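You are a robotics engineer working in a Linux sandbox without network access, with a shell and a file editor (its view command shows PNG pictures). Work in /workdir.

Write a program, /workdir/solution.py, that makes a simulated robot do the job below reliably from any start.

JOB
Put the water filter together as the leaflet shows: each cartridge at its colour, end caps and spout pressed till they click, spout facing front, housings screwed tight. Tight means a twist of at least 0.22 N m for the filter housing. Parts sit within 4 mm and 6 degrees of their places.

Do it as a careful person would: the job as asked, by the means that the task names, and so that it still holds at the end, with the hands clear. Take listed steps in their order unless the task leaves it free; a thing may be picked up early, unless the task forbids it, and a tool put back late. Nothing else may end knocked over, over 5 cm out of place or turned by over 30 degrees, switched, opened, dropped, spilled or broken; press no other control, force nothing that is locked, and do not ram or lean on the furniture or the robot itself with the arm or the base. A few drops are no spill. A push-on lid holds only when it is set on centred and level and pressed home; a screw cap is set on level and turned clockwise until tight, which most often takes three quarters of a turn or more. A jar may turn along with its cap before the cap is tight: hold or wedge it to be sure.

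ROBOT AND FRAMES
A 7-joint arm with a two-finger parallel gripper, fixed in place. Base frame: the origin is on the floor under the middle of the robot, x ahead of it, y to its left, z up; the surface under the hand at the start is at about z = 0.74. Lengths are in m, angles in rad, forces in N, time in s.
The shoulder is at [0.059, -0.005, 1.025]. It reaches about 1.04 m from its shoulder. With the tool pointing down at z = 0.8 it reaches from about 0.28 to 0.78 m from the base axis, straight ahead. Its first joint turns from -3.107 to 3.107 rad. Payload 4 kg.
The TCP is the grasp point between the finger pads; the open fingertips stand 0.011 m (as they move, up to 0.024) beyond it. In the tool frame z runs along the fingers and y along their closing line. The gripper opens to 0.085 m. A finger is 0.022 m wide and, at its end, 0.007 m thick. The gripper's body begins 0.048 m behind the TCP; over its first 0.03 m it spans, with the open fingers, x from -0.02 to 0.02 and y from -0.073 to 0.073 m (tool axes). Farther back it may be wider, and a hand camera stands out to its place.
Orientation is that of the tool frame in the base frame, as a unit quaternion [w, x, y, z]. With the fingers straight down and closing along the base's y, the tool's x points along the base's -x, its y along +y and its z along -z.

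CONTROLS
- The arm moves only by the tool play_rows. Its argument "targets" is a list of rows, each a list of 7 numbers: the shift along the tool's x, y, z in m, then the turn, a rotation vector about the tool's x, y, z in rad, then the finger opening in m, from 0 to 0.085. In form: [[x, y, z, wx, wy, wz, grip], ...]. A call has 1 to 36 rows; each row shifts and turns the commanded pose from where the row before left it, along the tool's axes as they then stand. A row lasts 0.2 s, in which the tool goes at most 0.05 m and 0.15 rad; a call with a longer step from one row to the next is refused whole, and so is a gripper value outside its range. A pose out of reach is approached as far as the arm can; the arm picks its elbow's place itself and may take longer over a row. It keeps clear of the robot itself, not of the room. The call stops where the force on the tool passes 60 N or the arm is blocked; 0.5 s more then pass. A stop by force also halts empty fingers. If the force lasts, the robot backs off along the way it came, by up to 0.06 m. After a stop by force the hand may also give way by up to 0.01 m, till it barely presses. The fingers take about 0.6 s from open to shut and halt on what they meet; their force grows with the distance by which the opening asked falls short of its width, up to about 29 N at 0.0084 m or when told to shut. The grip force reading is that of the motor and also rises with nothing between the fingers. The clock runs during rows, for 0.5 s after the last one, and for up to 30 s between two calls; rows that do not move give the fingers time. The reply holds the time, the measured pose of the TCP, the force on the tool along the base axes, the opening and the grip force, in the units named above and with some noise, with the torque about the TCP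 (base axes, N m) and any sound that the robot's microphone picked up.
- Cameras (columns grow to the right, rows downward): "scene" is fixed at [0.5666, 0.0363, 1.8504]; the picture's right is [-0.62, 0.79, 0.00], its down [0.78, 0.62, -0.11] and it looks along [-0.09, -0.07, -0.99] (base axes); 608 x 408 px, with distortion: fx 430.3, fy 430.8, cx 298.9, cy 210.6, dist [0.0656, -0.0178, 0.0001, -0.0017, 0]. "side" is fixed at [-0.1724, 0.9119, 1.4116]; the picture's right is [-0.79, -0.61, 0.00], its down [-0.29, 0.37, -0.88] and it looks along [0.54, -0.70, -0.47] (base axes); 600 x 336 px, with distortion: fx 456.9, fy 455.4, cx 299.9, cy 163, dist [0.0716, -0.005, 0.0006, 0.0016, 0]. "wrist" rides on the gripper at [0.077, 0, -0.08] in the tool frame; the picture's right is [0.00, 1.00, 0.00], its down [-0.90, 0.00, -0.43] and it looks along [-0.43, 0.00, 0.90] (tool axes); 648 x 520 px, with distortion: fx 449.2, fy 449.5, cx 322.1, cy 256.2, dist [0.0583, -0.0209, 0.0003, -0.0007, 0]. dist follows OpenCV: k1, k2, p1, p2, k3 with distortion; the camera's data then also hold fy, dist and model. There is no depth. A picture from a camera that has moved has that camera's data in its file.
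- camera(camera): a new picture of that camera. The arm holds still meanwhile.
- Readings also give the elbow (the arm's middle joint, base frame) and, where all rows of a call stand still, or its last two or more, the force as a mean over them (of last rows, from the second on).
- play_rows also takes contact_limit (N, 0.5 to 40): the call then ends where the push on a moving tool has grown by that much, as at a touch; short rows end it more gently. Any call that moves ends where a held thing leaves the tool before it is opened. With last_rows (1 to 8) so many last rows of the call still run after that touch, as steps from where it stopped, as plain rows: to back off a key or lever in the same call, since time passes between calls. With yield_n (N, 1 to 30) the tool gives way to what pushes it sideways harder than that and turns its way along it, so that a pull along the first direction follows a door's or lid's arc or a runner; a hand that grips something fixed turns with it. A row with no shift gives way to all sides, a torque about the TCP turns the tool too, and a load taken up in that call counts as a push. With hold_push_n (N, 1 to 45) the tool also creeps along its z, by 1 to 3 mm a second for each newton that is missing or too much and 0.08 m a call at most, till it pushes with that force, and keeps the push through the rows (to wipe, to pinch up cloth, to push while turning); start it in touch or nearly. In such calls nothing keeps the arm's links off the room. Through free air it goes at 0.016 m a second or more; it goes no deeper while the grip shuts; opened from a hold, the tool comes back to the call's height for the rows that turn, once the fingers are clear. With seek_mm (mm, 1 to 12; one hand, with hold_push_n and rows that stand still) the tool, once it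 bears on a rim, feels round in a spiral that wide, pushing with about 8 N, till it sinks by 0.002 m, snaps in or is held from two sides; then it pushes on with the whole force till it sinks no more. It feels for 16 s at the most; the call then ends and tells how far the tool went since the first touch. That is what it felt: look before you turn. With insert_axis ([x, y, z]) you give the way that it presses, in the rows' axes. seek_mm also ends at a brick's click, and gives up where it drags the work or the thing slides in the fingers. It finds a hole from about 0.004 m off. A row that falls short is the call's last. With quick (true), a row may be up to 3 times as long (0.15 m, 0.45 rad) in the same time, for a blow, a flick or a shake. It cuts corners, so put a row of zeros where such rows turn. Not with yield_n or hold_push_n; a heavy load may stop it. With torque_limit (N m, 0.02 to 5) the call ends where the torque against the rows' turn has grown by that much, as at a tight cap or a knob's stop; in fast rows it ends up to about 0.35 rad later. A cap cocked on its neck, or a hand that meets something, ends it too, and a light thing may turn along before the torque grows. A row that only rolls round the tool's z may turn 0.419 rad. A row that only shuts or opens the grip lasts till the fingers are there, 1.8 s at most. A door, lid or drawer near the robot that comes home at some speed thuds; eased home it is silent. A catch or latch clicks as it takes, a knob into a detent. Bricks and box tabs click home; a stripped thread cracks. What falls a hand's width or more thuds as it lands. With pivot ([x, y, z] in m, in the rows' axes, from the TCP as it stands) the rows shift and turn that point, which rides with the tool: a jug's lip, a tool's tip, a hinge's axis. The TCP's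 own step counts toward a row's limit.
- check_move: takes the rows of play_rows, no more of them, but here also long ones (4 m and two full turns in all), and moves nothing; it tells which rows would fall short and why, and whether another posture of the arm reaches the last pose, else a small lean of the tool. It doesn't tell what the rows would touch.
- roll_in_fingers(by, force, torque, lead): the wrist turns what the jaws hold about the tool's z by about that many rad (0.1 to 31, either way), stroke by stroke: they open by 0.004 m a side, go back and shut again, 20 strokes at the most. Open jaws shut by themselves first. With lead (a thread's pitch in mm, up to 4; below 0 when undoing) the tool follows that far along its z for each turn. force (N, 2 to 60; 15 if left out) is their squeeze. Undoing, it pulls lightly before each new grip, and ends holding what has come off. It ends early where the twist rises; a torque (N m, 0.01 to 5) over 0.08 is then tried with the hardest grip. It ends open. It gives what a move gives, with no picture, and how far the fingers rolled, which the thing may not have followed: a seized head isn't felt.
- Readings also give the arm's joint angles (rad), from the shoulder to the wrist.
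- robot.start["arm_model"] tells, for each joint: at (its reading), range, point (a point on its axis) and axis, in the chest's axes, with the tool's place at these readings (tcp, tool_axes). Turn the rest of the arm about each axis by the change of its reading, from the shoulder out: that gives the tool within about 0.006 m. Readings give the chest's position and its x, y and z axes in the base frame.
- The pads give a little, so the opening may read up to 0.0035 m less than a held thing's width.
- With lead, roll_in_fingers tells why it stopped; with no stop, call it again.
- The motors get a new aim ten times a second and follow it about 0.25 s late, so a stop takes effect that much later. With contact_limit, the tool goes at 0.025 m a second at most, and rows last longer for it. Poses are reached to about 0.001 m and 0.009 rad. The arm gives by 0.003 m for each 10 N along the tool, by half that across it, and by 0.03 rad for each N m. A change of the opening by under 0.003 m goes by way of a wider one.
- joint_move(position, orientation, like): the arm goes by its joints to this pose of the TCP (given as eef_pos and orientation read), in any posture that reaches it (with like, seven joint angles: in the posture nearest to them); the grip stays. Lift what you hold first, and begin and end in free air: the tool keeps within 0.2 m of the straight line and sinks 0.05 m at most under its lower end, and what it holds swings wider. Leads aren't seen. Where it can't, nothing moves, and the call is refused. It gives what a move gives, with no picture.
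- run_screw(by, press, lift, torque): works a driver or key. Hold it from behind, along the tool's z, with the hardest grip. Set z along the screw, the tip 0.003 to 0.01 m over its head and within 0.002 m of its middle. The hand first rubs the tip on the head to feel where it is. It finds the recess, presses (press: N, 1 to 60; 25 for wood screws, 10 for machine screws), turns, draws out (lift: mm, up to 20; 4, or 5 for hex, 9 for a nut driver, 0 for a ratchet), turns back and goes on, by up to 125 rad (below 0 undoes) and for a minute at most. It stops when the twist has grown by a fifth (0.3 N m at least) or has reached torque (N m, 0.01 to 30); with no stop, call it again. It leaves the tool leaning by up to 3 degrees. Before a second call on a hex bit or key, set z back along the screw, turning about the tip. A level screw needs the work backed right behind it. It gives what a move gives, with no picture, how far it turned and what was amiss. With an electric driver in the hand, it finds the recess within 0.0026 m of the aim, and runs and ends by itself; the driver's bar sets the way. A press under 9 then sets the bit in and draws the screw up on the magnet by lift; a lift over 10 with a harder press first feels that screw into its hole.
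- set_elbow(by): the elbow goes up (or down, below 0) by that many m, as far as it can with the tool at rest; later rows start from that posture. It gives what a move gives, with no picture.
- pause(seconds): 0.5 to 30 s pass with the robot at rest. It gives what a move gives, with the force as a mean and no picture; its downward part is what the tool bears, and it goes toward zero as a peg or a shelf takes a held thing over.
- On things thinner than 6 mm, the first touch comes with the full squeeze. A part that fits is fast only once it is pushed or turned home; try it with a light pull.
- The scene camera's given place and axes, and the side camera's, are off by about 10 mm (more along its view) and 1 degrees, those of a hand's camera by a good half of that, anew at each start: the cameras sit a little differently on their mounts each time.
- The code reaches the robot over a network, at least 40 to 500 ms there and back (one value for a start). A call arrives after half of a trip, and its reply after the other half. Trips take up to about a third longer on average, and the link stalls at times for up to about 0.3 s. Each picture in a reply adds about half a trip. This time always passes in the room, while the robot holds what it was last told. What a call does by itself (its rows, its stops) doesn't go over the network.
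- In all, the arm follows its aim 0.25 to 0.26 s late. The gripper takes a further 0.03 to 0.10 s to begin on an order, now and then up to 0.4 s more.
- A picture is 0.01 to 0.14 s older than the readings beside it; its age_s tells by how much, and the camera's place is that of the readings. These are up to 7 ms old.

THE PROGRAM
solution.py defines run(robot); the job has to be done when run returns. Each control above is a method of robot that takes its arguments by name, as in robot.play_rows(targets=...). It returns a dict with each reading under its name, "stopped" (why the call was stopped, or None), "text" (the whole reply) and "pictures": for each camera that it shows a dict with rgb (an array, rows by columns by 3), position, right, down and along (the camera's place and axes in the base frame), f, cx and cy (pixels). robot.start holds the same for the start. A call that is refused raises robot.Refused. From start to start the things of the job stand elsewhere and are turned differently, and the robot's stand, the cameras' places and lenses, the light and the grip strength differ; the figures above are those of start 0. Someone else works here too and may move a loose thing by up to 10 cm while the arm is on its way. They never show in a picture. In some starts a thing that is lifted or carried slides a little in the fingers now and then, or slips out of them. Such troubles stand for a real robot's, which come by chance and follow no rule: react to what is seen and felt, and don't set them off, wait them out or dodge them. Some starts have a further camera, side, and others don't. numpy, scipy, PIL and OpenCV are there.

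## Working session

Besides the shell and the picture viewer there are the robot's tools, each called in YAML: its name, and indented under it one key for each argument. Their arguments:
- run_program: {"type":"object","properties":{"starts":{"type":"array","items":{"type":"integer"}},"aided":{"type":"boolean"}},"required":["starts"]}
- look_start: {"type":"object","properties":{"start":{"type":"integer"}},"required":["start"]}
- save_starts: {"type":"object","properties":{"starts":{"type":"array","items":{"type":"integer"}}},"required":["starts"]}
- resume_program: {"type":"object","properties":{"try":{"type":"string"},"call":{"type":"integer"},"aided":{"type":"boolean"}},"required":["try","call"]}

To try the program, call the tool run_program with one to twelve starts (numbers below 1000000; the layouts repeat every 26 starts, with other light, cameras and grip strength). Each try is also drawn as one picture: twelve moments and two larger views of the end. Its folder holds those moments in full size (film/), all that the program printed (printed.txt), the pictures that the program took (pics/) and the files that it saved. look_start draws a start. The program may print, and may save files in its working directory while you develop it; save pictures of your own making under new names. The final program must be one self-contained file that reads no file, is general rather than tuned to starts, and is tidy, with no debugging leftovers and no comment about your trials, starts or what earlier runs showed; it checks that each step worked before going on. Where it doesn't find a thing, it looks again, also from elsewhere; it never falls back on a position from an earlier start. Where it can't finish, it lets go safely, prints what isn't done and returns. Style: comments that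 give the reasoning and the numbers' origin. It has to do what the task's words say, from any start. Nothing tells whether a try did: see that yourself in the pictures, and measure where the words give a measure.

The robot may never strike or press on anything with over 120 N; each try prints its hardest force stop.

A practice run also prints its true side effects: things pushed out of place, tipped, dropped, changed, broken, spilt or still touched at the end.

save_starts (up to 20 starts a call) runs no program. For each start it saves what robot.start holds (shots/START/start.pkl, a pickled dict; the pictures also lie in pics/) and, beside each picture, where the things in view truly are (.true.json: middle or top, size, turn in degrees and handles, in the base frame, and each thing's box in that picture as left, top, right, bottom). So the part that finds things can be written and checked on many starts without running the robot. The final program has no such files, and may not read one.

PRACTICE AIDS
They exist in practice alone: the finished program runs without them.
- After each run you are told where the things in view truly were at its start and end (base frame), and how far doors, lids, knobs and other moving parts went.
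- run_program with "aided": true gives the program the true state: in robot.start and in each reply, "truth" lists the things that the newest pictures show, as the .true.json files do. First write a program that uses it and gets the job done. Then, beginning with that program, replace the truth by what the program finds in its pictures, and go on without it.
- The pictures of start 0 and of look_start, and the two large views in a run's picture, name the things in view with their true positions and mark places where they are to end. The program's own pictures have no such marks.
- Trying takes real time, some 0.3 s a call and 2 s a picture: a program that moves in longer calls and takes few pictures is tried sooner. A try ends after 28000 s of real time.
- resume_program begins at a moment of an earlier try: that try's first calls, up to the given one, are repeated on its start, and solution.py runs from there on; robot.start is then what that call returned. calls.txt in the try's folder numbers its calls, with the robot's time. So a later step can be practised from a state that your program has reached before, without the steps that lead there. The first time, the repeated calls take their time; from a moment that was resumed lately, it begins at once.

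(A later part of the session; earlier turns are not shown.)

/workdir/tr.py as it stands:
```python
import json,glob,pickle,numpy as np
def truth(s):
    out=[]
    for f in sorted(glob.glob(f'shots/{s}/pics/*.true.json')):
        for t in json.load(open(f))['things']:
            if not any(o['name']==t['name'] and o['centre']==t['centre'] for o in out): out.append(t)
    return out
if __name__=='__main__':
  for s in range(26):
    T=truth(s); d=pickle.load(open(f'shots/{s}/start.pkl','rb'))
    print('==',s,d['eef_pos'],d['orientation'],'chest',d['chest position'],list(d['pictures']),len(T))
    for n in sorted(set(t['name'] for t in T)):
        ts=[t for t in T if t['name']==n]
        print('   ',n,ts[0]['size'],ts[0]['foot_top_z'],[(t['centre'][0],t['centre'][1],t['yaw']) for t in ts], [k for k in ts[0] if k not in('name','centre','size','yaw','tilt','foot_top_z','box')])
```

View /workdir/v/a.png

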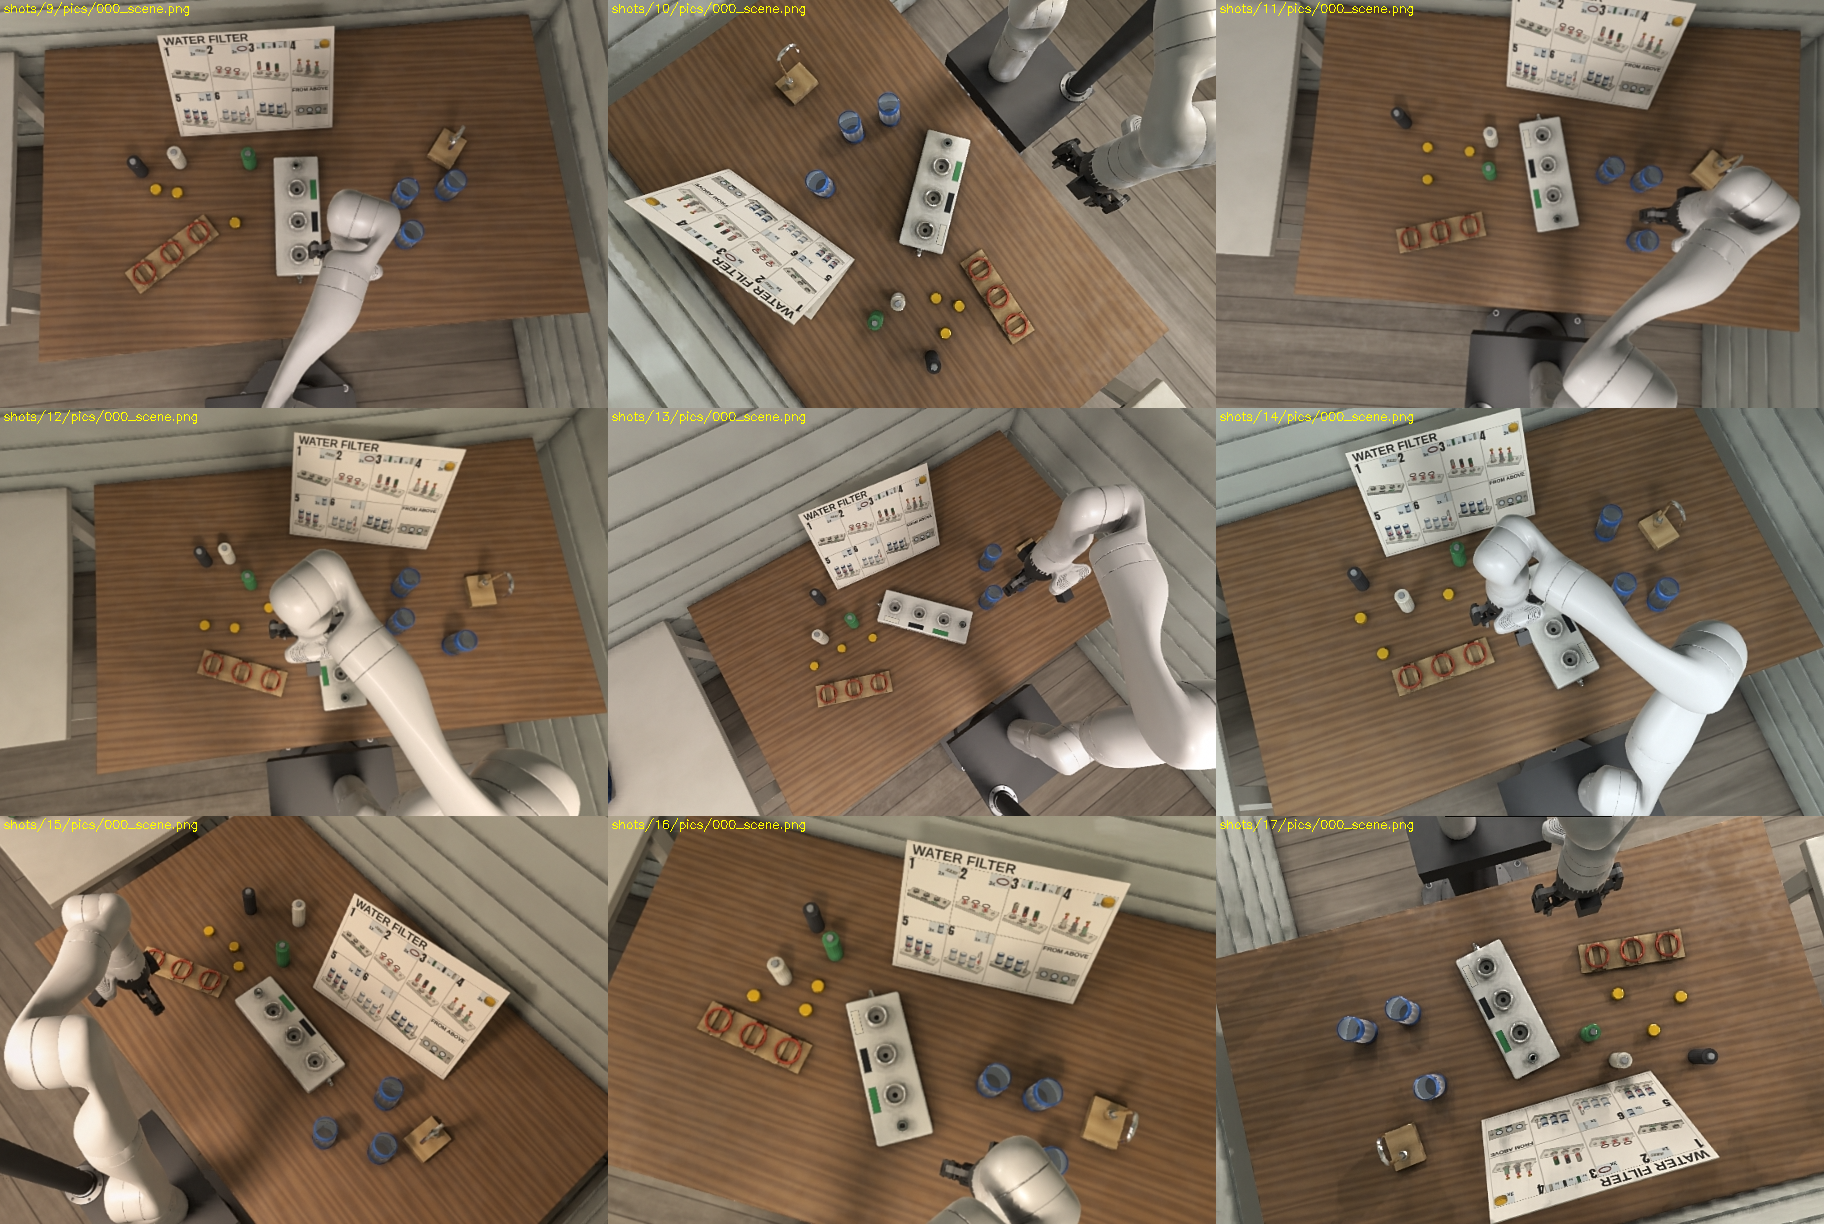

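View /workdir/v/b.png

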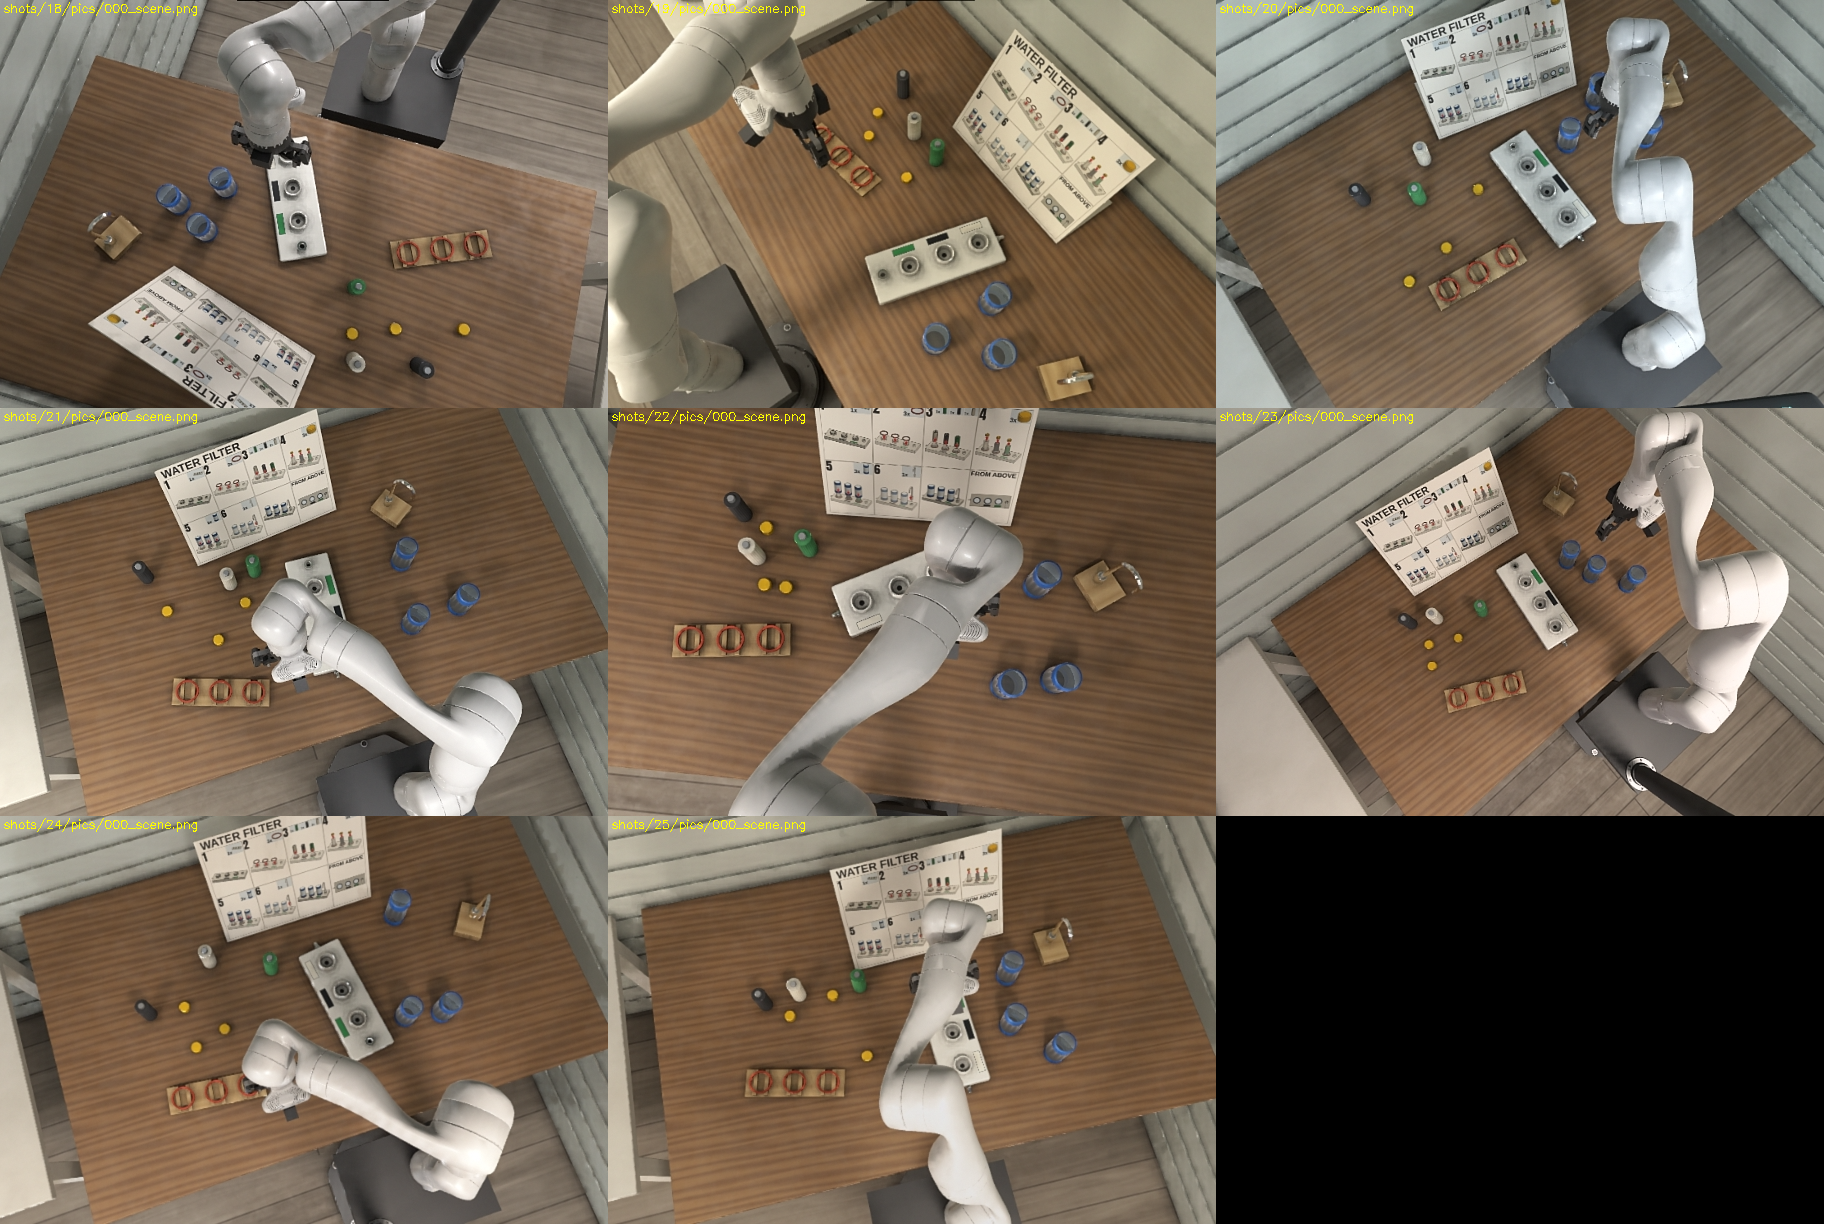

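View /workdir/v/c.png

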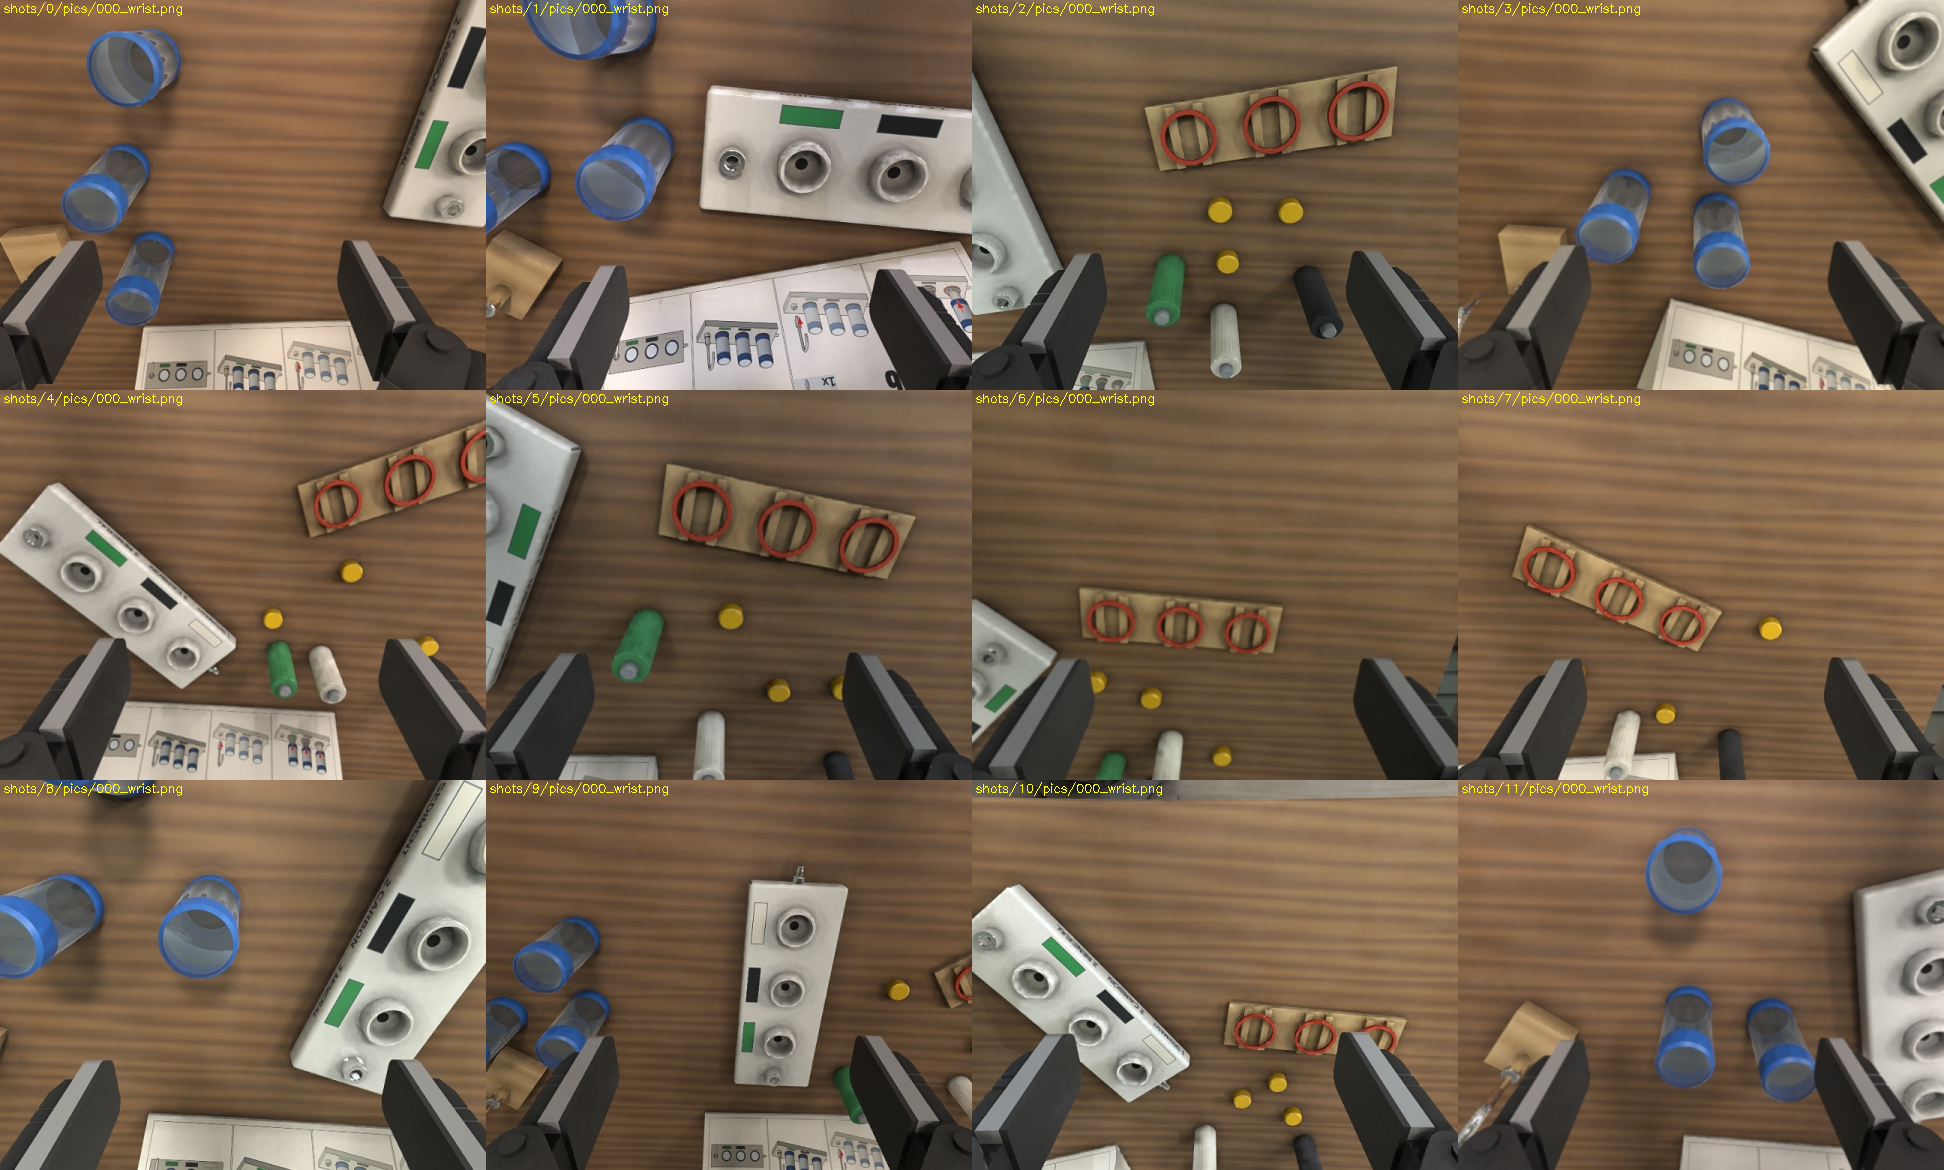

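```bash
cd /workdir; cat > rng.py <<'E'
from tr import *
import collections
R=collections.defaultdict(list)
for s in range(26):
    T=truth(s); d=pickle.load(open(f'shots/{s}/start.pkl','rb'))
    print(s,d['joint angles'],d['elbow'],np.round(d['arm_model']['point'][0],3),d['pictures']['scene']['position'],d['pictures']['scene']['f'],d['pictures']['wrist']['f'],d['pictures']['wrist']['rgb'].shape, 'side' in d['pictures'])
    for t in T: R[t['name']].append(t['centre'][:2]+[np.hypot(*t['centre'][:2]),t['yaw'],t['foot_top_z'][0],t['tilt']]+t['size'])
for k,v in R.items():
    v=np.array(v); print(k,len(v),v.min(0).round(3),v.max(0).round(3))
    if 'cartridge' in k or 'spout' in k or 'housing' in k: print('     r',np.sort(v[:,2])[::-1][:12].round(2))
for s in range(26):
    T=truth(s)
    m=[]
    for i,a in enumerate(T):
        for b in T[:i]:
            if any(w in a['name']+b['name'] for w in ('block','rest','base','leaflet')): continue
            m.append((round(np.hypot(a['centre'][0]-b['centre'][0],a['centre'][1]-b['centre'][1]),3),a['name'],b['name']))
    print(s,sorted(m)[:2],[ (t['centre'][:2],t['yaw']) for t in T if 'base' in t['name']])
E
python3 rng.py
```

```text
0 [-0.248, 0.438, 0.534, 1.372, -0.222, 1.391, -2.361] [0.2327, -0.0508, 1.4066] [ 0.06   0.    -0.128] [0.5666 0.0363 1.8504] 430.3 449.2 (520, 648, 3) True
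1 [0.293, 0.524, 0.74, 1.468, -0.358, 1.288, -2.66] [0.2666, 0.0577, 1.3865] [ 0.06   0.    -0.128] [ 0.5707 -0.1911  2.195 ] 482.1 449.2 (520, 648, 3) True
2 [0.517, 0.539, -0.19, 1.25, 0.099, 1.361, 2.44] [0.2497, 0.0978, 1.3847] [ 0.06   0.    -0.128] [ 0.208  -0.3834  2.1083] 552.8 449.2 (520, 648, 3) True
3 [-0.267, 0.48, 0.518, 1.349, -0.236, 1.374, -2.36] [0.2491, -0.0581, 1.3985] [ 0.06   0.    -0.128] [0.3852 0.0724 1.8694] 399.4 449.2 (520, 648, 3) True
4 [-0.119, 0.328, -0.775, 1.401, 0.229, 1.503, 2.496] [0.1897, -0.0228, 1.4236] [ 0.06   0.    -0.128] [0.1625 0.2278 2.1483] 552.8 449.2 (520, 648, 3) True
5 [0.38, 0.372, -0.349, 1.566, 0.133, 1.227, 2.389] [0.2036, 0.0482, 1.4164] [ 0.06   0.    -0.128] [ 0.287  -0.1994  1.8395] 501.7 449.2 (520, 648, 3) True
6 [0.929, 0.314, -0.044, 1.501, 0.014, 1.326, 2.168] [0.1408, 0.1012, 1.4265] [ 0.06   0.    -0.128] [0.1943 0.0156 1.7945] 495.1 449.2 (520, 648, 3) True
7 [0.836, 0.278, -0.042, 1.552, 0.012, 1.311, 2.262] [0.1414, 0.0817, 1.4298] [ 0.06   0.    -0.128] [ 0.2656 -0.1039  1.8617] 521.2 449.2 (520, 648, 3) True
8 [0.253, 0.529, 0.766, 1.459, -0.372, 1.302, -2.597] [0.2721, 0.0456, 1.3852] [ 0.06   0.    -0.128] [0.1512 0.1405 2.1851] 552.8 449.2 (520, 648, 3) True
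9 [-0.003, 0.218, 0.422, 1.478, -0.089, 1.464, -2.716] [0.1544, -0.0065, 1.4342] [ 0.06   0.    -0.128] [ 0.2729 -0.0228  2.1735] 552.8 449.2 (520, 648, 3) True
10 [0.977, 0.19, -0.021, 1.567, 0.003, 1.382, 2.143] [0.1087, 0.0601, 1.4384] [ 0.06   0.    -0.128] [0.613  0.2203 1.8422] 397.6 449.2 (520, 648, 3) True
11 [-0.108, 0.497, 0.599, 1.408, -0.281, 1.323, -2.423] [0.2609, -0.0281, 1.3946] [ 0.06   0.    -0.128] [0.4086 0.1002 1.8643] 386.4 449.2 (520, 648, 3) True
12 [-0.583, 0.415, -1.145, 1.491, 0.377, 1.477, 2.576] [0.1914, -0.0978, 1.4128] [ 0.06   0.    -0.128] [0.3332 0.1116 1.8233] 376.5 449.2 (520, 648, 3) True
13 [-0.08, 0.232, 0.415, 1.543, -0.094, 1.386, -2.639] [0.1587, -0.0149, 1.4342] [ 0.06   0.    -0.128] [0.3656 0.2481 1.8186] 304.5 449.2 (520, 648, 3) True
14 [-0.569, 0.422, -1.147, 1.511, 0.386, 1.456, 2.555] [0.1971, -0.0982, 1.4102] [ 0.06   0.    -0.128] [0.1284 0.1955 2.1179] 552.8 449.2 (520, 648, 3) True
15 [0.93, 0.321, -0.017, 1.651, 0.005, 1.168, 2.19] [0.1444, 0.1024, 1.4239] [ 0.06   0.    -0.128] [ 0.2207 -0.2783  2.0964] 552.8 449.2 (520, 648, 3) True
16 [-0.18, 0.316, 0.492, 1.71, -0.161, 1.155, -2.426] [0.1891, -0.031, 1.4236] [ 0.06   0.    -0.128] [ 0.3987 -0.0859  1.8204] 503.3 449.2 (520, 648, 3) True
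17 [-0.047, 0.29, -0.597, 1.552, 0.166, 1.351, 2.574] [0.1766, -0.0133, 1.4295] [ 0.06   0.    -0.128] [0.6644 0.0103 1.8181] 443.7 449.2 (520, 648, 3) True
18 [0.237, 0.293, 0.895, 1.576, -0.232, 1.386, -2.461] [0.1839, 0.0218, 1.4294] [ 0.06   0.    -0.128] [ 0.6746 -0.0334  1.8505] 437.6 449.2 (520, 648, 3) True
19 [-0.103, 0.407, -0.806, 1.414, 0.291, 1.445, 2.443] [0.2214, -0.021, 1.4149] [ 0.06   0.    -0.128] [ 0.3658 -0.3008  1.7735] 426.2 449.2 (520, 648, 3) True
20 [-0.051, 0.503, 0.637, 1.417, -0.3, 1.319, -2.44] [0.2649, -0.0171, 1.3928] [ 0.06   0.    -0.128] [0.1714 0.299  2.1287] 552.8 449.2 (520, 648, 3) True
21 [0.044, 0.295, -0.618, 1.527, 0.173, 1.375, 2.466] [0.1788, -0.0001, 1.4287] [ 0.06   0.    -0.128] [0.187  0.2359 2.1713] 552.8 449.2 (520, 648, 3) True
22 [0.274, 0.499, 0.703, 1.422, -0.325, 1.337, -2.698] [0.2595, 0.0486, 1.3938] [ 0.06   0.    -0.128] [ 0.355  -0.0252  1.8573] 506.8 449.2 (520, 648, 3) True
23 [0.065, 0.513, 0.705, 1.428, -0.333, 1.323, -2.484] [0.2694, 0.0067, 1.3889] [ 0.06   0.    -0.128] [0.3474 0.3074 1.814 ] 331.5 449.2 (520, 648, 3) True
24 [0.665, 0.281, -0.134, 1.669, 0.04, 1.194, 2.334] [0.1551, 0.0685, 1.4284] [ 0.06   0.    -0.128] [0.1757 0.294  2.1738] 546.0 449.2 (520, 648, 3) True
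25 [0.36, 0.511, 0.775, 1.422, -0.358, 1.349, -2.714] [0.2615, 0.0641, 1.3877] [ 0.06   0.    -0.128] [0.1428 0.1092 2.1546] 552.8 449.2 (520, 648, 3) True
water filter base 26 [ 4.22e-01 -1.34e-01  4.31e-01 -1.79e+02  7.40e-01  0.00e+00  3.40e-01
  1.20e-01  4.60e-02] [6.37e-01 1.58e-01 6.38e-01 1.65e+02 7.40e-01 0.00e+00 3.40e-01 1.20e-01
 4.60e-02]
housing gasket 78 [ 3.79e-01  1.31e-01  4.20e-01 -1.17e+02  7.56e-01  0.00e+00  5.80e-02
  5.80e-02  5.00e-03] [ 5.86e-01  5.56e-01  7.46e-01 -5.70e+01  7.56e-01  0.00e+00  5.80e-02
  5.80e-02  5.00e-03]
     r [0.75 0.71 0.69 0.69 0.68 0.68 0.66 0.66 0.66 0.65 0.65 0.65]
sediment cartridge 26 [ 6.59e-01  1.23e-01  6.98e-01 -1.19e+02  7.40e-01  0.00e+00  3.60e-02
  3.60e-02  9.30e-02] [7.96e-01 3.93e-01 8.88e-01 1.62e+02 7.40e-01 0.00e+00 3.60e-02 3.60e-02
 9.30e-02]
     r [0.89 0.84 0.83 0.82 0.82 0.81 0.81 0.8  0.8  0.79 0.79 0.78]
carbon cartridge 26 [ 6.58e-01  2.53e-01  7.39e-01 -1.73e+02  7.40e-01  0.00e+00  3.60e-02
  3.60e-02  9.30e-02] [ 8.68e-01  5.53e-01  9.43e-01 -4.70e+01  7.40e-01  0.00e+00  3.60e-02
  3.60e-02  9.30e-02]
     r [0.94 0.91 0.91 0.89 0.89 0.88 0.88 0.88 0.87 0.87 0.87 0.87]
mineral cartridge 26 [ 5.45e-01  6.40e-02  5.76e-01 -1.58e+02  7.40e-01  0.00e+00  3.60e-02
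  3.60e-02  9.30e-02] [8.12e-01 3.22e-01 8.36e-01 1.56e+02 7.40e-01 0.00e+00 3.60e-02 3.60e-02
 9.30e-02]
     r [0.84 0.83 0.77 0.77 0.77 0.76 0.75 0.75 0.74 0.74 0.74 0.73]
cartridge end cap 78 [ 4.92e-01  8.40e-02  5.13e-01 -1.69e+02  7.40e-01  0.00e+00  2.80e-02
  2.80e-02  1.40e-02] [7.34e-01 5.31e-01 8.33e-01 1.73e+02 7.40e-01 0.00e+00 2.80e-02 2.80e-02
 1.40e-02]
     r [0.83 0.82 0.81 0.81 0.8  0.8  0.8  0.8  0.79 0.78 0.78 0.78]
filter housing 78 [ 3.90e-01 -4.59e-01  4.13e-01 -1.78e+02  7.40e-01  0.00e+00  5.60e-02
  5.60e-02  1.10e-01] [ 7.17e-01 -4.60e-02  7.88e-01  1.45e+02  7.40e-01  0.00e+00  5.60e-02
  5.60e-02  1.10e-01]
     r [0.79 0.76 0.74 0.74 0.73 0.73 0.72 0.72 0.71 0.71 0.69 0.68]
filter spout 26 [ 5.23e-01 -5.24e-01  6.20e-01 -1.28e+02  7.45e-01  2.00e+00  2.00e-02
  7.60e-02  1.71e-01] [ 7.83e-01 -2.23e-01  8.79e-01 -5.50e+01  7.45e-01  2.00e+00  2.00e-02
  7.60e-02  1.71e-01]
     r [0.88 0.85 0.84 0.83 0.83 0.82 0.81 0.8  0.8  0.79 0.79 0.78]
spout block 10 [ 5.37e-01 -5.14e-01  6.86e-01 -1.28e+02  7.40e-01  0.00e+00  7.00e-02
  9.00e-02  2.40e-02] [ 7.67e-01 -2.35e-01  8.40e-01 -5.50e+01  7.40e-01  0.00e+00  7.00e-02
  9.00e-02  2.40e-02]
     r [0.84 0.82 0.81 0.8  0.8  0.79 0.79 0.75 0.75 0.69]
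water filter leaflet 5 [   0.81    -0.139    0.81  -103.       0.74     0.       0.42     0.193
    0.265] [ 9.18e-01  3.00e-03  9.18e-01 -7.70e+01  7.40e-01  0.00e+00  4.20e-01
  1.93e-01  2.65e-01]
gasket rest 13 [ 4.09e-01  2.20e-01  4.86e-01 -1.17e+02  7.40e-01  0.00e+00  2.50e-01
  7.00e-02  1.60e-02] [ 5.45e-01  4.77e-01  6.79e-01 -6.30e+01  7.40e-01  0.00e+00  2.50e-01
  7.00e-02  1.60e-02]
0 [(np.float64(0.064), 'cartridge end cap', 'sediment cartridge'), (np.float64(0.065), 'carbon cartridge', 'sediment cartridge')] [([0.431, 0.007], -8.0)]
1 [(np.float64(0.065), 'cartridge end cap', 'sediment cartridge'), (np.float64(0.084), 'mineral cartridge', 'sediment cartridge')] [([0.576, 0.058], -95.0)]
2 [(np.float64(0.073), 'cartridge end cap', 'mineral cartridge'), (np.float64(0.076), 'cartridge end cap', 'cartridge end cap')] [([0.555, 0.03], 9.0)]
3 [(np.float64(0.064), 'cartridge end cap', 'mineral cartridge'), (np.float64(0.085), 'housing gasket', 'housing gasket')] [([0.482, -0.014], 43.0)]
4 [(np.float64(0.062), 'cartridge end cap', 'mineral cartridge'), (np.float64(0.067), 'mineral cartridge', 'sediment cartridge')] [([0.599, 0.015], -137.0)]
5 [(np.float64(0.082), 'cartridge end cap', 'cartridge end cap'), (np.float64(0.085), 'housing gasket', 'housing gasket')] [([0.479, -0.006], 150.0)]
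6 [(np.float64(0.081), 'cartridge end cap', 'cartridge end cap'), (np.float64(0.085), 'housing gasket', 'housing gasket')] [([0.59, -0.017], 135.0)]
7 [(np.float64(0.06), 'cartridge end cap', 'sediment cartridge'), (np.float64(0.085), 'housing gasket', 'housing gasket')] [([0.453, -0.099], -15.0)]
8 [(np.float64(0.056), 'cartridge end cap', 'mineral cartridge'), (np.float64(0.084), 'housing gasket', 'housing gasket')] [([0.575, 0.063], -21.0)]
9 [(np.float64(0.057), 'cartridge end cap', 'cartridge end cap'), (np.float64(0.068), 'cartridge end cap', 'carbon cartridge')] [([0.594, -0.052], -3.0)]
10 [(np.float64(0.064), 'cartridge end cap', 'cartridge end cap'), (np.float64(0.072), 'cartridge end cap', 'carbon cartridge')] [([0.448, 0.158], -143.0)]
11 [(np.float64(0.071), 'cartridge end cap', 'sediment cartridge'), (np.float64(0.085), 'housing gasket', 'housing gasket')] [([0.637, 0.029], -167.0)]
12 [(np.float64(0.07), 'carbon cartridge', 'sediment cartridge'), (np.float64(0.084), 'housing gasket', 'housing gasket')] [([0.45, -0.015], -179.0)]
13 [(np.float64(0.073), 'cartridge end cap', 'sediment cartridge'), (np.float64(0.084), 'housing gasket', 'housing gasket')] [([0.561, 0.047], -139.0)]
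14 [(np.float64(0.085), 'housing gasket', 'housing gasket'), (np.float64(0.085), 'housing gasket', 'housing gasket')] [([0.474, -0.043], 6.0)]
15 [(np.float64(0.065), 'cartridge end cap', 'cartridge end cap'), (np.float64(0.085), 'housing gasket', 'housing gasket')] [([0.549, 0.136], 87.0)]
16 [(np.float64(0.062), 'cartridge end cap', 'cartridge end cap'), (np.float64(0.079), 'cartridge end cap', 'sediment cartridge')] [([0.596, 0.012], -151.0)]
17 [(np.float64(0.084), 'housing gasket', 'housing gasket'), (np.float64(0.086), 'housing gasket', 'housing gasket')] [([0.537, -0.005], 12.0)]
18 [(np.float64(0.06), 'cartridge end cap', 'sediment cartridge'), (np.float64(0.084), 'housing gasket', 'housing gasket')] [([0.422, -0.134], 25.0)]
19 [(np.float64(0.08), 'cartridge end cap', 'cartridge end cap'), (np.float64(0.085), 'housing gasket', 'housing gasket')] [([0.597, -0.07], 165.0)]
20 [(np.float64(0.084), 'housing gasket', 'housing gasket'), (np.float64(0.085), 'housing gasket', 'housing gasket')] [([0.522, -0.054], -1.0)]
21 [(np.float64(0.071), 'cartridge end cap', 'sediment cartridge'), (np.float64(0.075), 'mineral cartridge', 'sediment cartridge')] [([0.55, 0.071], -4.0)]
22 [(np.float64(0.048), 'cartridge end cap', 'cartridge end cap'), (np.float64(0.063), 'cartridge end cap', 'carbon cartridge')] [([0.629, 0.012], -62.0)]
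23 [(np.float64(0.069), 'cartridge end cap', 'cartridge end cap'), (np.float64(0.085), 'carbon cartridge', 'sediment cartridge')] [([0.531, 0.064], -8.0)]
24 [(np.float64(0.085), 'housing gasket', 'housing gasket'), (np.float64(0.085), 'housing gasket', 'housing gasket')] [([0.542, 0.052], -172.0)]
25 [(np.float64(0.064), 'cartridge end cap', 'sediment cartridge'), (np.float64(0.074), 'cartridge end cap', 'carbon cartridge')] [([0.507, -0.083], 2.0)]
```

look_start:
  start: 1

```text
time_s: 0.0
eef_pos: [0.5378, -0.0786, 0.988]
orientation: [0.001, -0.001, 1.0, 0.0]
force: [-0.5, -0.2, 0.5]
moment: [-0.02, 0.0, 0.01]
width: 0.0851
gripper_force: 0.0
joint angles: [0.293, 0.524, 0.74, 1.468, -0.358, 1.288, -2.66]
elbow: [0.2666, 0.0577, 1.3865]
chest position: [-0.0002, 0.0, 1.0247]
chest axes: [[1.0, -0.0002, 0.0], [0.0002, 1.0, 0.0], [0.0, 0.0, 1.0]]
pictures: runs/003_start1/pics/000_scene.png, runs/003_start1/pics/000_wrist.png, runs/003_start1/pics/000_side.png
```

View /workdir/runs/003_start1/pics/000_wrist.png

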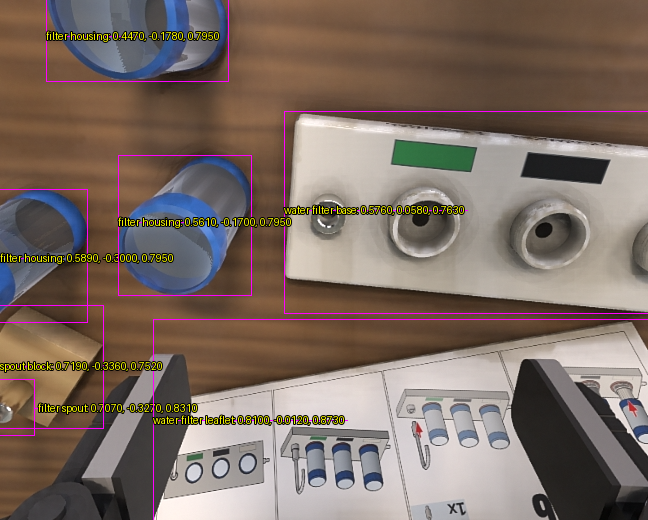

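```bash
cd /workdir; cat > ex_lib.py <<'E'
import numpy as np, cv2, pickle
from scipy.spatial.transform import Rotation as Rot
def q2R(q): return Rot.from_quat([q[1],q[2],q[3],q[0]]).as_matrix()
def R2q(R):
    x,y,z,w=Rot.from_matrix(R).as_quat(); return [float(w),float(x),float(y),float(z)]
def Rz(a): return Rot.from_rotvec([0,0,a]).as_matrix()
def Ry(a): return Rot.from_rotvec([0,a,0]).as_matrix()
DOWN=np.diag([-1.,1,-1])
def ori(yaw=0,tilt=0): return Rz(yaw)@Ry(-tilt)@DOWN
CAMP=np.array([.077,0,-.08]); CAMZ=np.array([-.43,0,.903])
class A:
    def __init__(s,robot):
        s.r=robot; s.last=robot.start; s.grip=min(0.085,robot.start['width']); s.log=[]
    @property
    def p(s): return np.array(s.last['eef_pos'])
    @property
    def R(s): return q2R(s.last['orientation'])
    def note(s,tag,o):
        s.last=o
        print(tag,'|',' ; '.join(l for l in o['text'].split('\n') if not l.startswith(('chest','elbow'))))
    def rows(s,p,R,step=.04,rstep=.14,grip=None):
        if grip is not None: s.grip=grip
        p0,R0=s.p,s.R; rv=Rot.from_matrix(R0.T@R).as_rotvec()
        n=max(1,int(np.ceil(max(np.linalg.norm(p-p0)/step,np.linalg.norm(rv)/rstep))))
        out=[]
        for i in range(n):
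            Ri=R0@Rot.from_rotvec(rv*i/n).as_matrix()
            out.append([*map(float,Ri.T@(p-p0)/n),*map(float,rv/n),float(s.grip)])
        return out
    def go(s,p,R=None,step=.04,grip=None,tag='go',**k):
        p=np.array(p,float); R=s.R if R is None else R
        rows=s.rows(p,R,step,grip=grip)
        for i in range(0,len(rows),36):
            s.note(tag+' %s'%np.round(p,4),s.r.play_rows(targets=rows[i:i+36],**k))
            if s.last['stopped']: break
        return s.last
    def setgrip(s,g):
        s.grip=g; s.note('grip',s.r.play_rows(targets=[[0,0,0,0,0,0,g]])); return s.last
    def look(s,pt,dist,yaw,tilt):
        R=ori(yaw,tilt); s.go(np.array(pt)-R@(CAMP+CAMZ*dist),R); return s.pic()
    def pic(s,c='wrist'):
        o=s.r.camera(camera=c); s.log.append(o); 
        if 'eef_pos' in o: s.last=o
        pickle.dump(s.log,open('log.pkl','wb'))
        return o
E
cat ex_lib.py > solution.py; cat >> solution.py <<'E'
def run(robot):
    a=A(robot); d=np.radians
    print(list(robot.start))
    a.go([.5,0,1.05],ori())
    print(a.last.keys(), list(a.last.get('pictures',{})))
    o=a.look([.80,-.012,.88],.36,d(13),d(30)); print(o.keys(), o['text'])
    u=np.array([np.cos(d(103)),np.sin(d(103)),0]); n=np.array([np.cos(d(13)),np.sin(d(13)),0])
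    for k,z in ((1,.93),(-1,.93),(-1,.81),(1,.81)):
        a.look(np.array([.80,-.012,z])+u*.1*k+n*(z-.88)*.7,.21,d(13),d(25))
    a.go([.45,0,1.0],ori())
    a.look([.576,.0,.78],.2,0,d(-25))
    a.look([.576,-.03,.78],.18,0,d(25))
    a.go([.55,.2,1.0],ori())
    a.look([.68,.34,.78],.26,d(20),d(25))
    a.look([.466,.413,.76],.2,d(20),d(10))
    a.go([.55,.2,1.05],ori())
    a.go([.45,-.15,1.05],ori())
    a.look([.561,-.17,.8],.27,d(0),d(10))
    a.go([.55,-.15,1.05],ori())
    a.look([.71,-.33,.83],.27,d(-50),d(20))
E
```

```text
(no output)
```

run_program:
  starts: [1]
  aided: true

```text
start 1: the program ran to its end; ended at 38 s after 28 calls; force stops 0; side effects: none; picture: runs/004_start1/film.png
truly, at the start (base frame, m): water filter base middle [0.576, 0.058, 0.763], turned -95.0 degrees; housing gasket middle [0.44, 0.494, 0.758], turned -72.0 degrees; sediment cartridge middle [0.678, 0.361, 0.786], turned -88.0 degrees; housing gasket middle [0.466, 0.413, 0.758], turned -72.0 degrees; carbon cartridge middle [0.658, 0.513, 0.786], turned -98.0 degrees; housing gasket middle [0.493, 0.332, 0.758], turned -72.0 degrees; mineral cartridge middle [0.717, 0.287, 0.786], turned -117.0 degrees; cartridge end cap middle [0.712, 0.416, 0.747], turned -95.0 degrees; filter housing middle [0.447, -0.178, 0.795], turned -80.0 degrees; cartridge end cap middle [0.589, 0.406, 0.747], turned -104.0 degrees; filter housing middle [0.589, -0.3, 0.795], turned -71.0 degrees; cartridge end cap middle [0.601, 0.307, 0.747], turned -99.0 degrees; filter housing middle [0.561, -0.17, 0.795], turned -120.0 degrees; filter spout middle [0.707, -0.327, 0.831], turned -126.0 degrees; water filter leaflet middle [0.81, -0.012, 0.873], turned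 -77.0 degrees; spout block middle [0.719, -0.336, 0.752], turned -126.0 degrees
truly, at the end (base frame, m): water filter base middle [0.576, 0.058, 0.763], turned -95.0 degrees; housing gasket middle [0.44, 0.494, 0.758], turned -72.0 degrees; sediment cartridge middle [0.678, 0.361, 0.786], turned -88.0 degrees; housing gasket middle [0.466, 0.413, 0.758], turned -72.0 degrees; carbon cartridge middle [0.658, 0.513, 0.786], turned -98.0 degrees; housing gasket middle [0.493, 0.332, 0.758], turned -72.0 degrees; mineral cartridge middle [0.717, 0.287, 0.786], turned -117.0 degrees; cartridge end cap middle [0.712, 0.416, 0.747], turned -95.0 degrees; filter housing middle [0.447, -0.178, 0.795], turned -80.0 degrees; cartridge end cap middle [0.589, 0.406, 0.747], turned -104.0 degrees; filter housing middle [0.589, -0.3, 0.795], turned -71.0 degrees; cartridge end cap middle [0.601, 0.307, 0.747], turned -99.0 degrees; filter housing middle [0.561, -0.17, 0.795], turned -120.0 degrees; filter spout middle [0.707, -0.327, 0.831], turned -126.0 degrees; spout block middle [0.719, -0.336, 0.752], turned -126.0 degrees; water filter leaflet middle [0.81, -0.012, 0.873], turned -77.0 degrees
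ngles: [0.972, 0.792, 1.239, 1.262, -0.728, 1.56, -3.0] ; joints allow a turn about the tool's z of: [0.175, -6.283]
go [0.5889 0.3068 0.9056] | time_s: 25.7 ; eef_pos: [0.5881, 0.3082, 0.9054] ; orientation: [0.211, -0.172, 0.961, 0.042] ; force: [0.4, 1.0, 0.5] ; moment: [-0.01, 0.05, 0.01] ; width: 0.0851 ; gripper_force: 0.1 ; joint angles: [1.201, 0.806, 1.098, 1.66, -1.04, 0.798, -2.538] ; joints allow a turn about the tool's z of: [0.524, -6.283]
go [0.4413 0.404  0.8575] | time_s: 27.7 ; eef_pos: [0.442, 0.4049, 0.8572] ; orientation: [0.089, -0.17, 0.981, 0.014] ; force: [-0.3, -0.4, -0.6] ; moment: [0.02, 0.01, 0.0] ; width: 0.0851 ; gripper_force: 0.1 ; joint angles: [1.475, 0.916, 1.133, 1.593, -0.908, 1.035, -2.948] ; joints allow a turn about the tool's z of: [0.175, -6.283]
go [0.55 0.2  1.05] | time_s: 30.3 ; eef_pos: [0.5506, 0.1989, 1.05] ; orientation: [-0.002, -0.002, 1.0, 0.002] ; force: [0.7, -0.4, -1.1] ; moment: [-0.01, 0.01, 0.0] ; width: 0.0851 ; gripper_force: 0.1 ; joint angles: [0.934, 0.745, 1.241, 1.141, -0.705, 1.681, -3.026] ; joints allow a turn about the tool's z of: [0.175, -6.283]
go [ 0.45 -0.15  1.05] | time_s: 33.0 ; eef_pos: [0.4502, -0.1502, 1.0491] ; orientation: [-0.001, -0.003, 1.0, 0.003] ; force: [-0.9, -0.2, -0.1] ; moment: [-0.03, 0.0, 0.03] ; width: 0.0851 ; gripper_force: 0.0 ; joint angles: [0.464, 0.475, 1.299, 1.557, -0.464, 1.466, -2.279] ; joints allow a turn about the tool's z of: [1.222, -5.76]
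go [ 0.494  -0.17    0.9545] | time_s: 34.4 ; eef_pos: [0.4947, -0.1701, 0.9551] ; orientation: [0.086, 0.004, 0.996, 0.0] ; force: [-0.1, -0.5, -0.7] ; moment: [0.01, 0.0, 0.01] ; width: 0.0851 ; gripper_force: 0.0 ; joint angles: [0.358, 0.56, 1.189, 1.775, -0.719, 1.105, -2.091] ; joints allow a turn about the tool's z of: [1.222, -6.283]
go [ 0.55 -0.15  1.05] | time_s: 36.0 ; eef_pos: [0.5488, -0.1492, 1.0487] ; orientation: [0.002, 0.0, 1.0, -0.005] ; force: [0.2, -0.7, -0.1] ; moment: [0.01, 0.03, 0.02] ; width: 0.0851 ; gripper_force: 0.0 ; joint angles: [0.291, 0.67, 1.175, 1.232, -0.606, 1.595, -2.377] ; joints allow a turn about the tool's z of: [0.873, -6.109]
go [ 0.6504 -0.2589  0.9706] | time_s: 38.1 ; eef_pos: [0.6512, -0.2589, 0.9701] ; orientation: [0.155, 0.416, 0.893, -0.072] ; force: [0.5, 0.2, 0.0] ; moment: [0.02, 0.03, 0.01] ; width: 0.0851 ; gripper_force: 0.0 ; joint angles: [0.241, 0.934, 1.321, 1.267, -0.918, 1.216, -3.07] ; joints allow a turn about the tool's z of: [0.0, -6.283]
```

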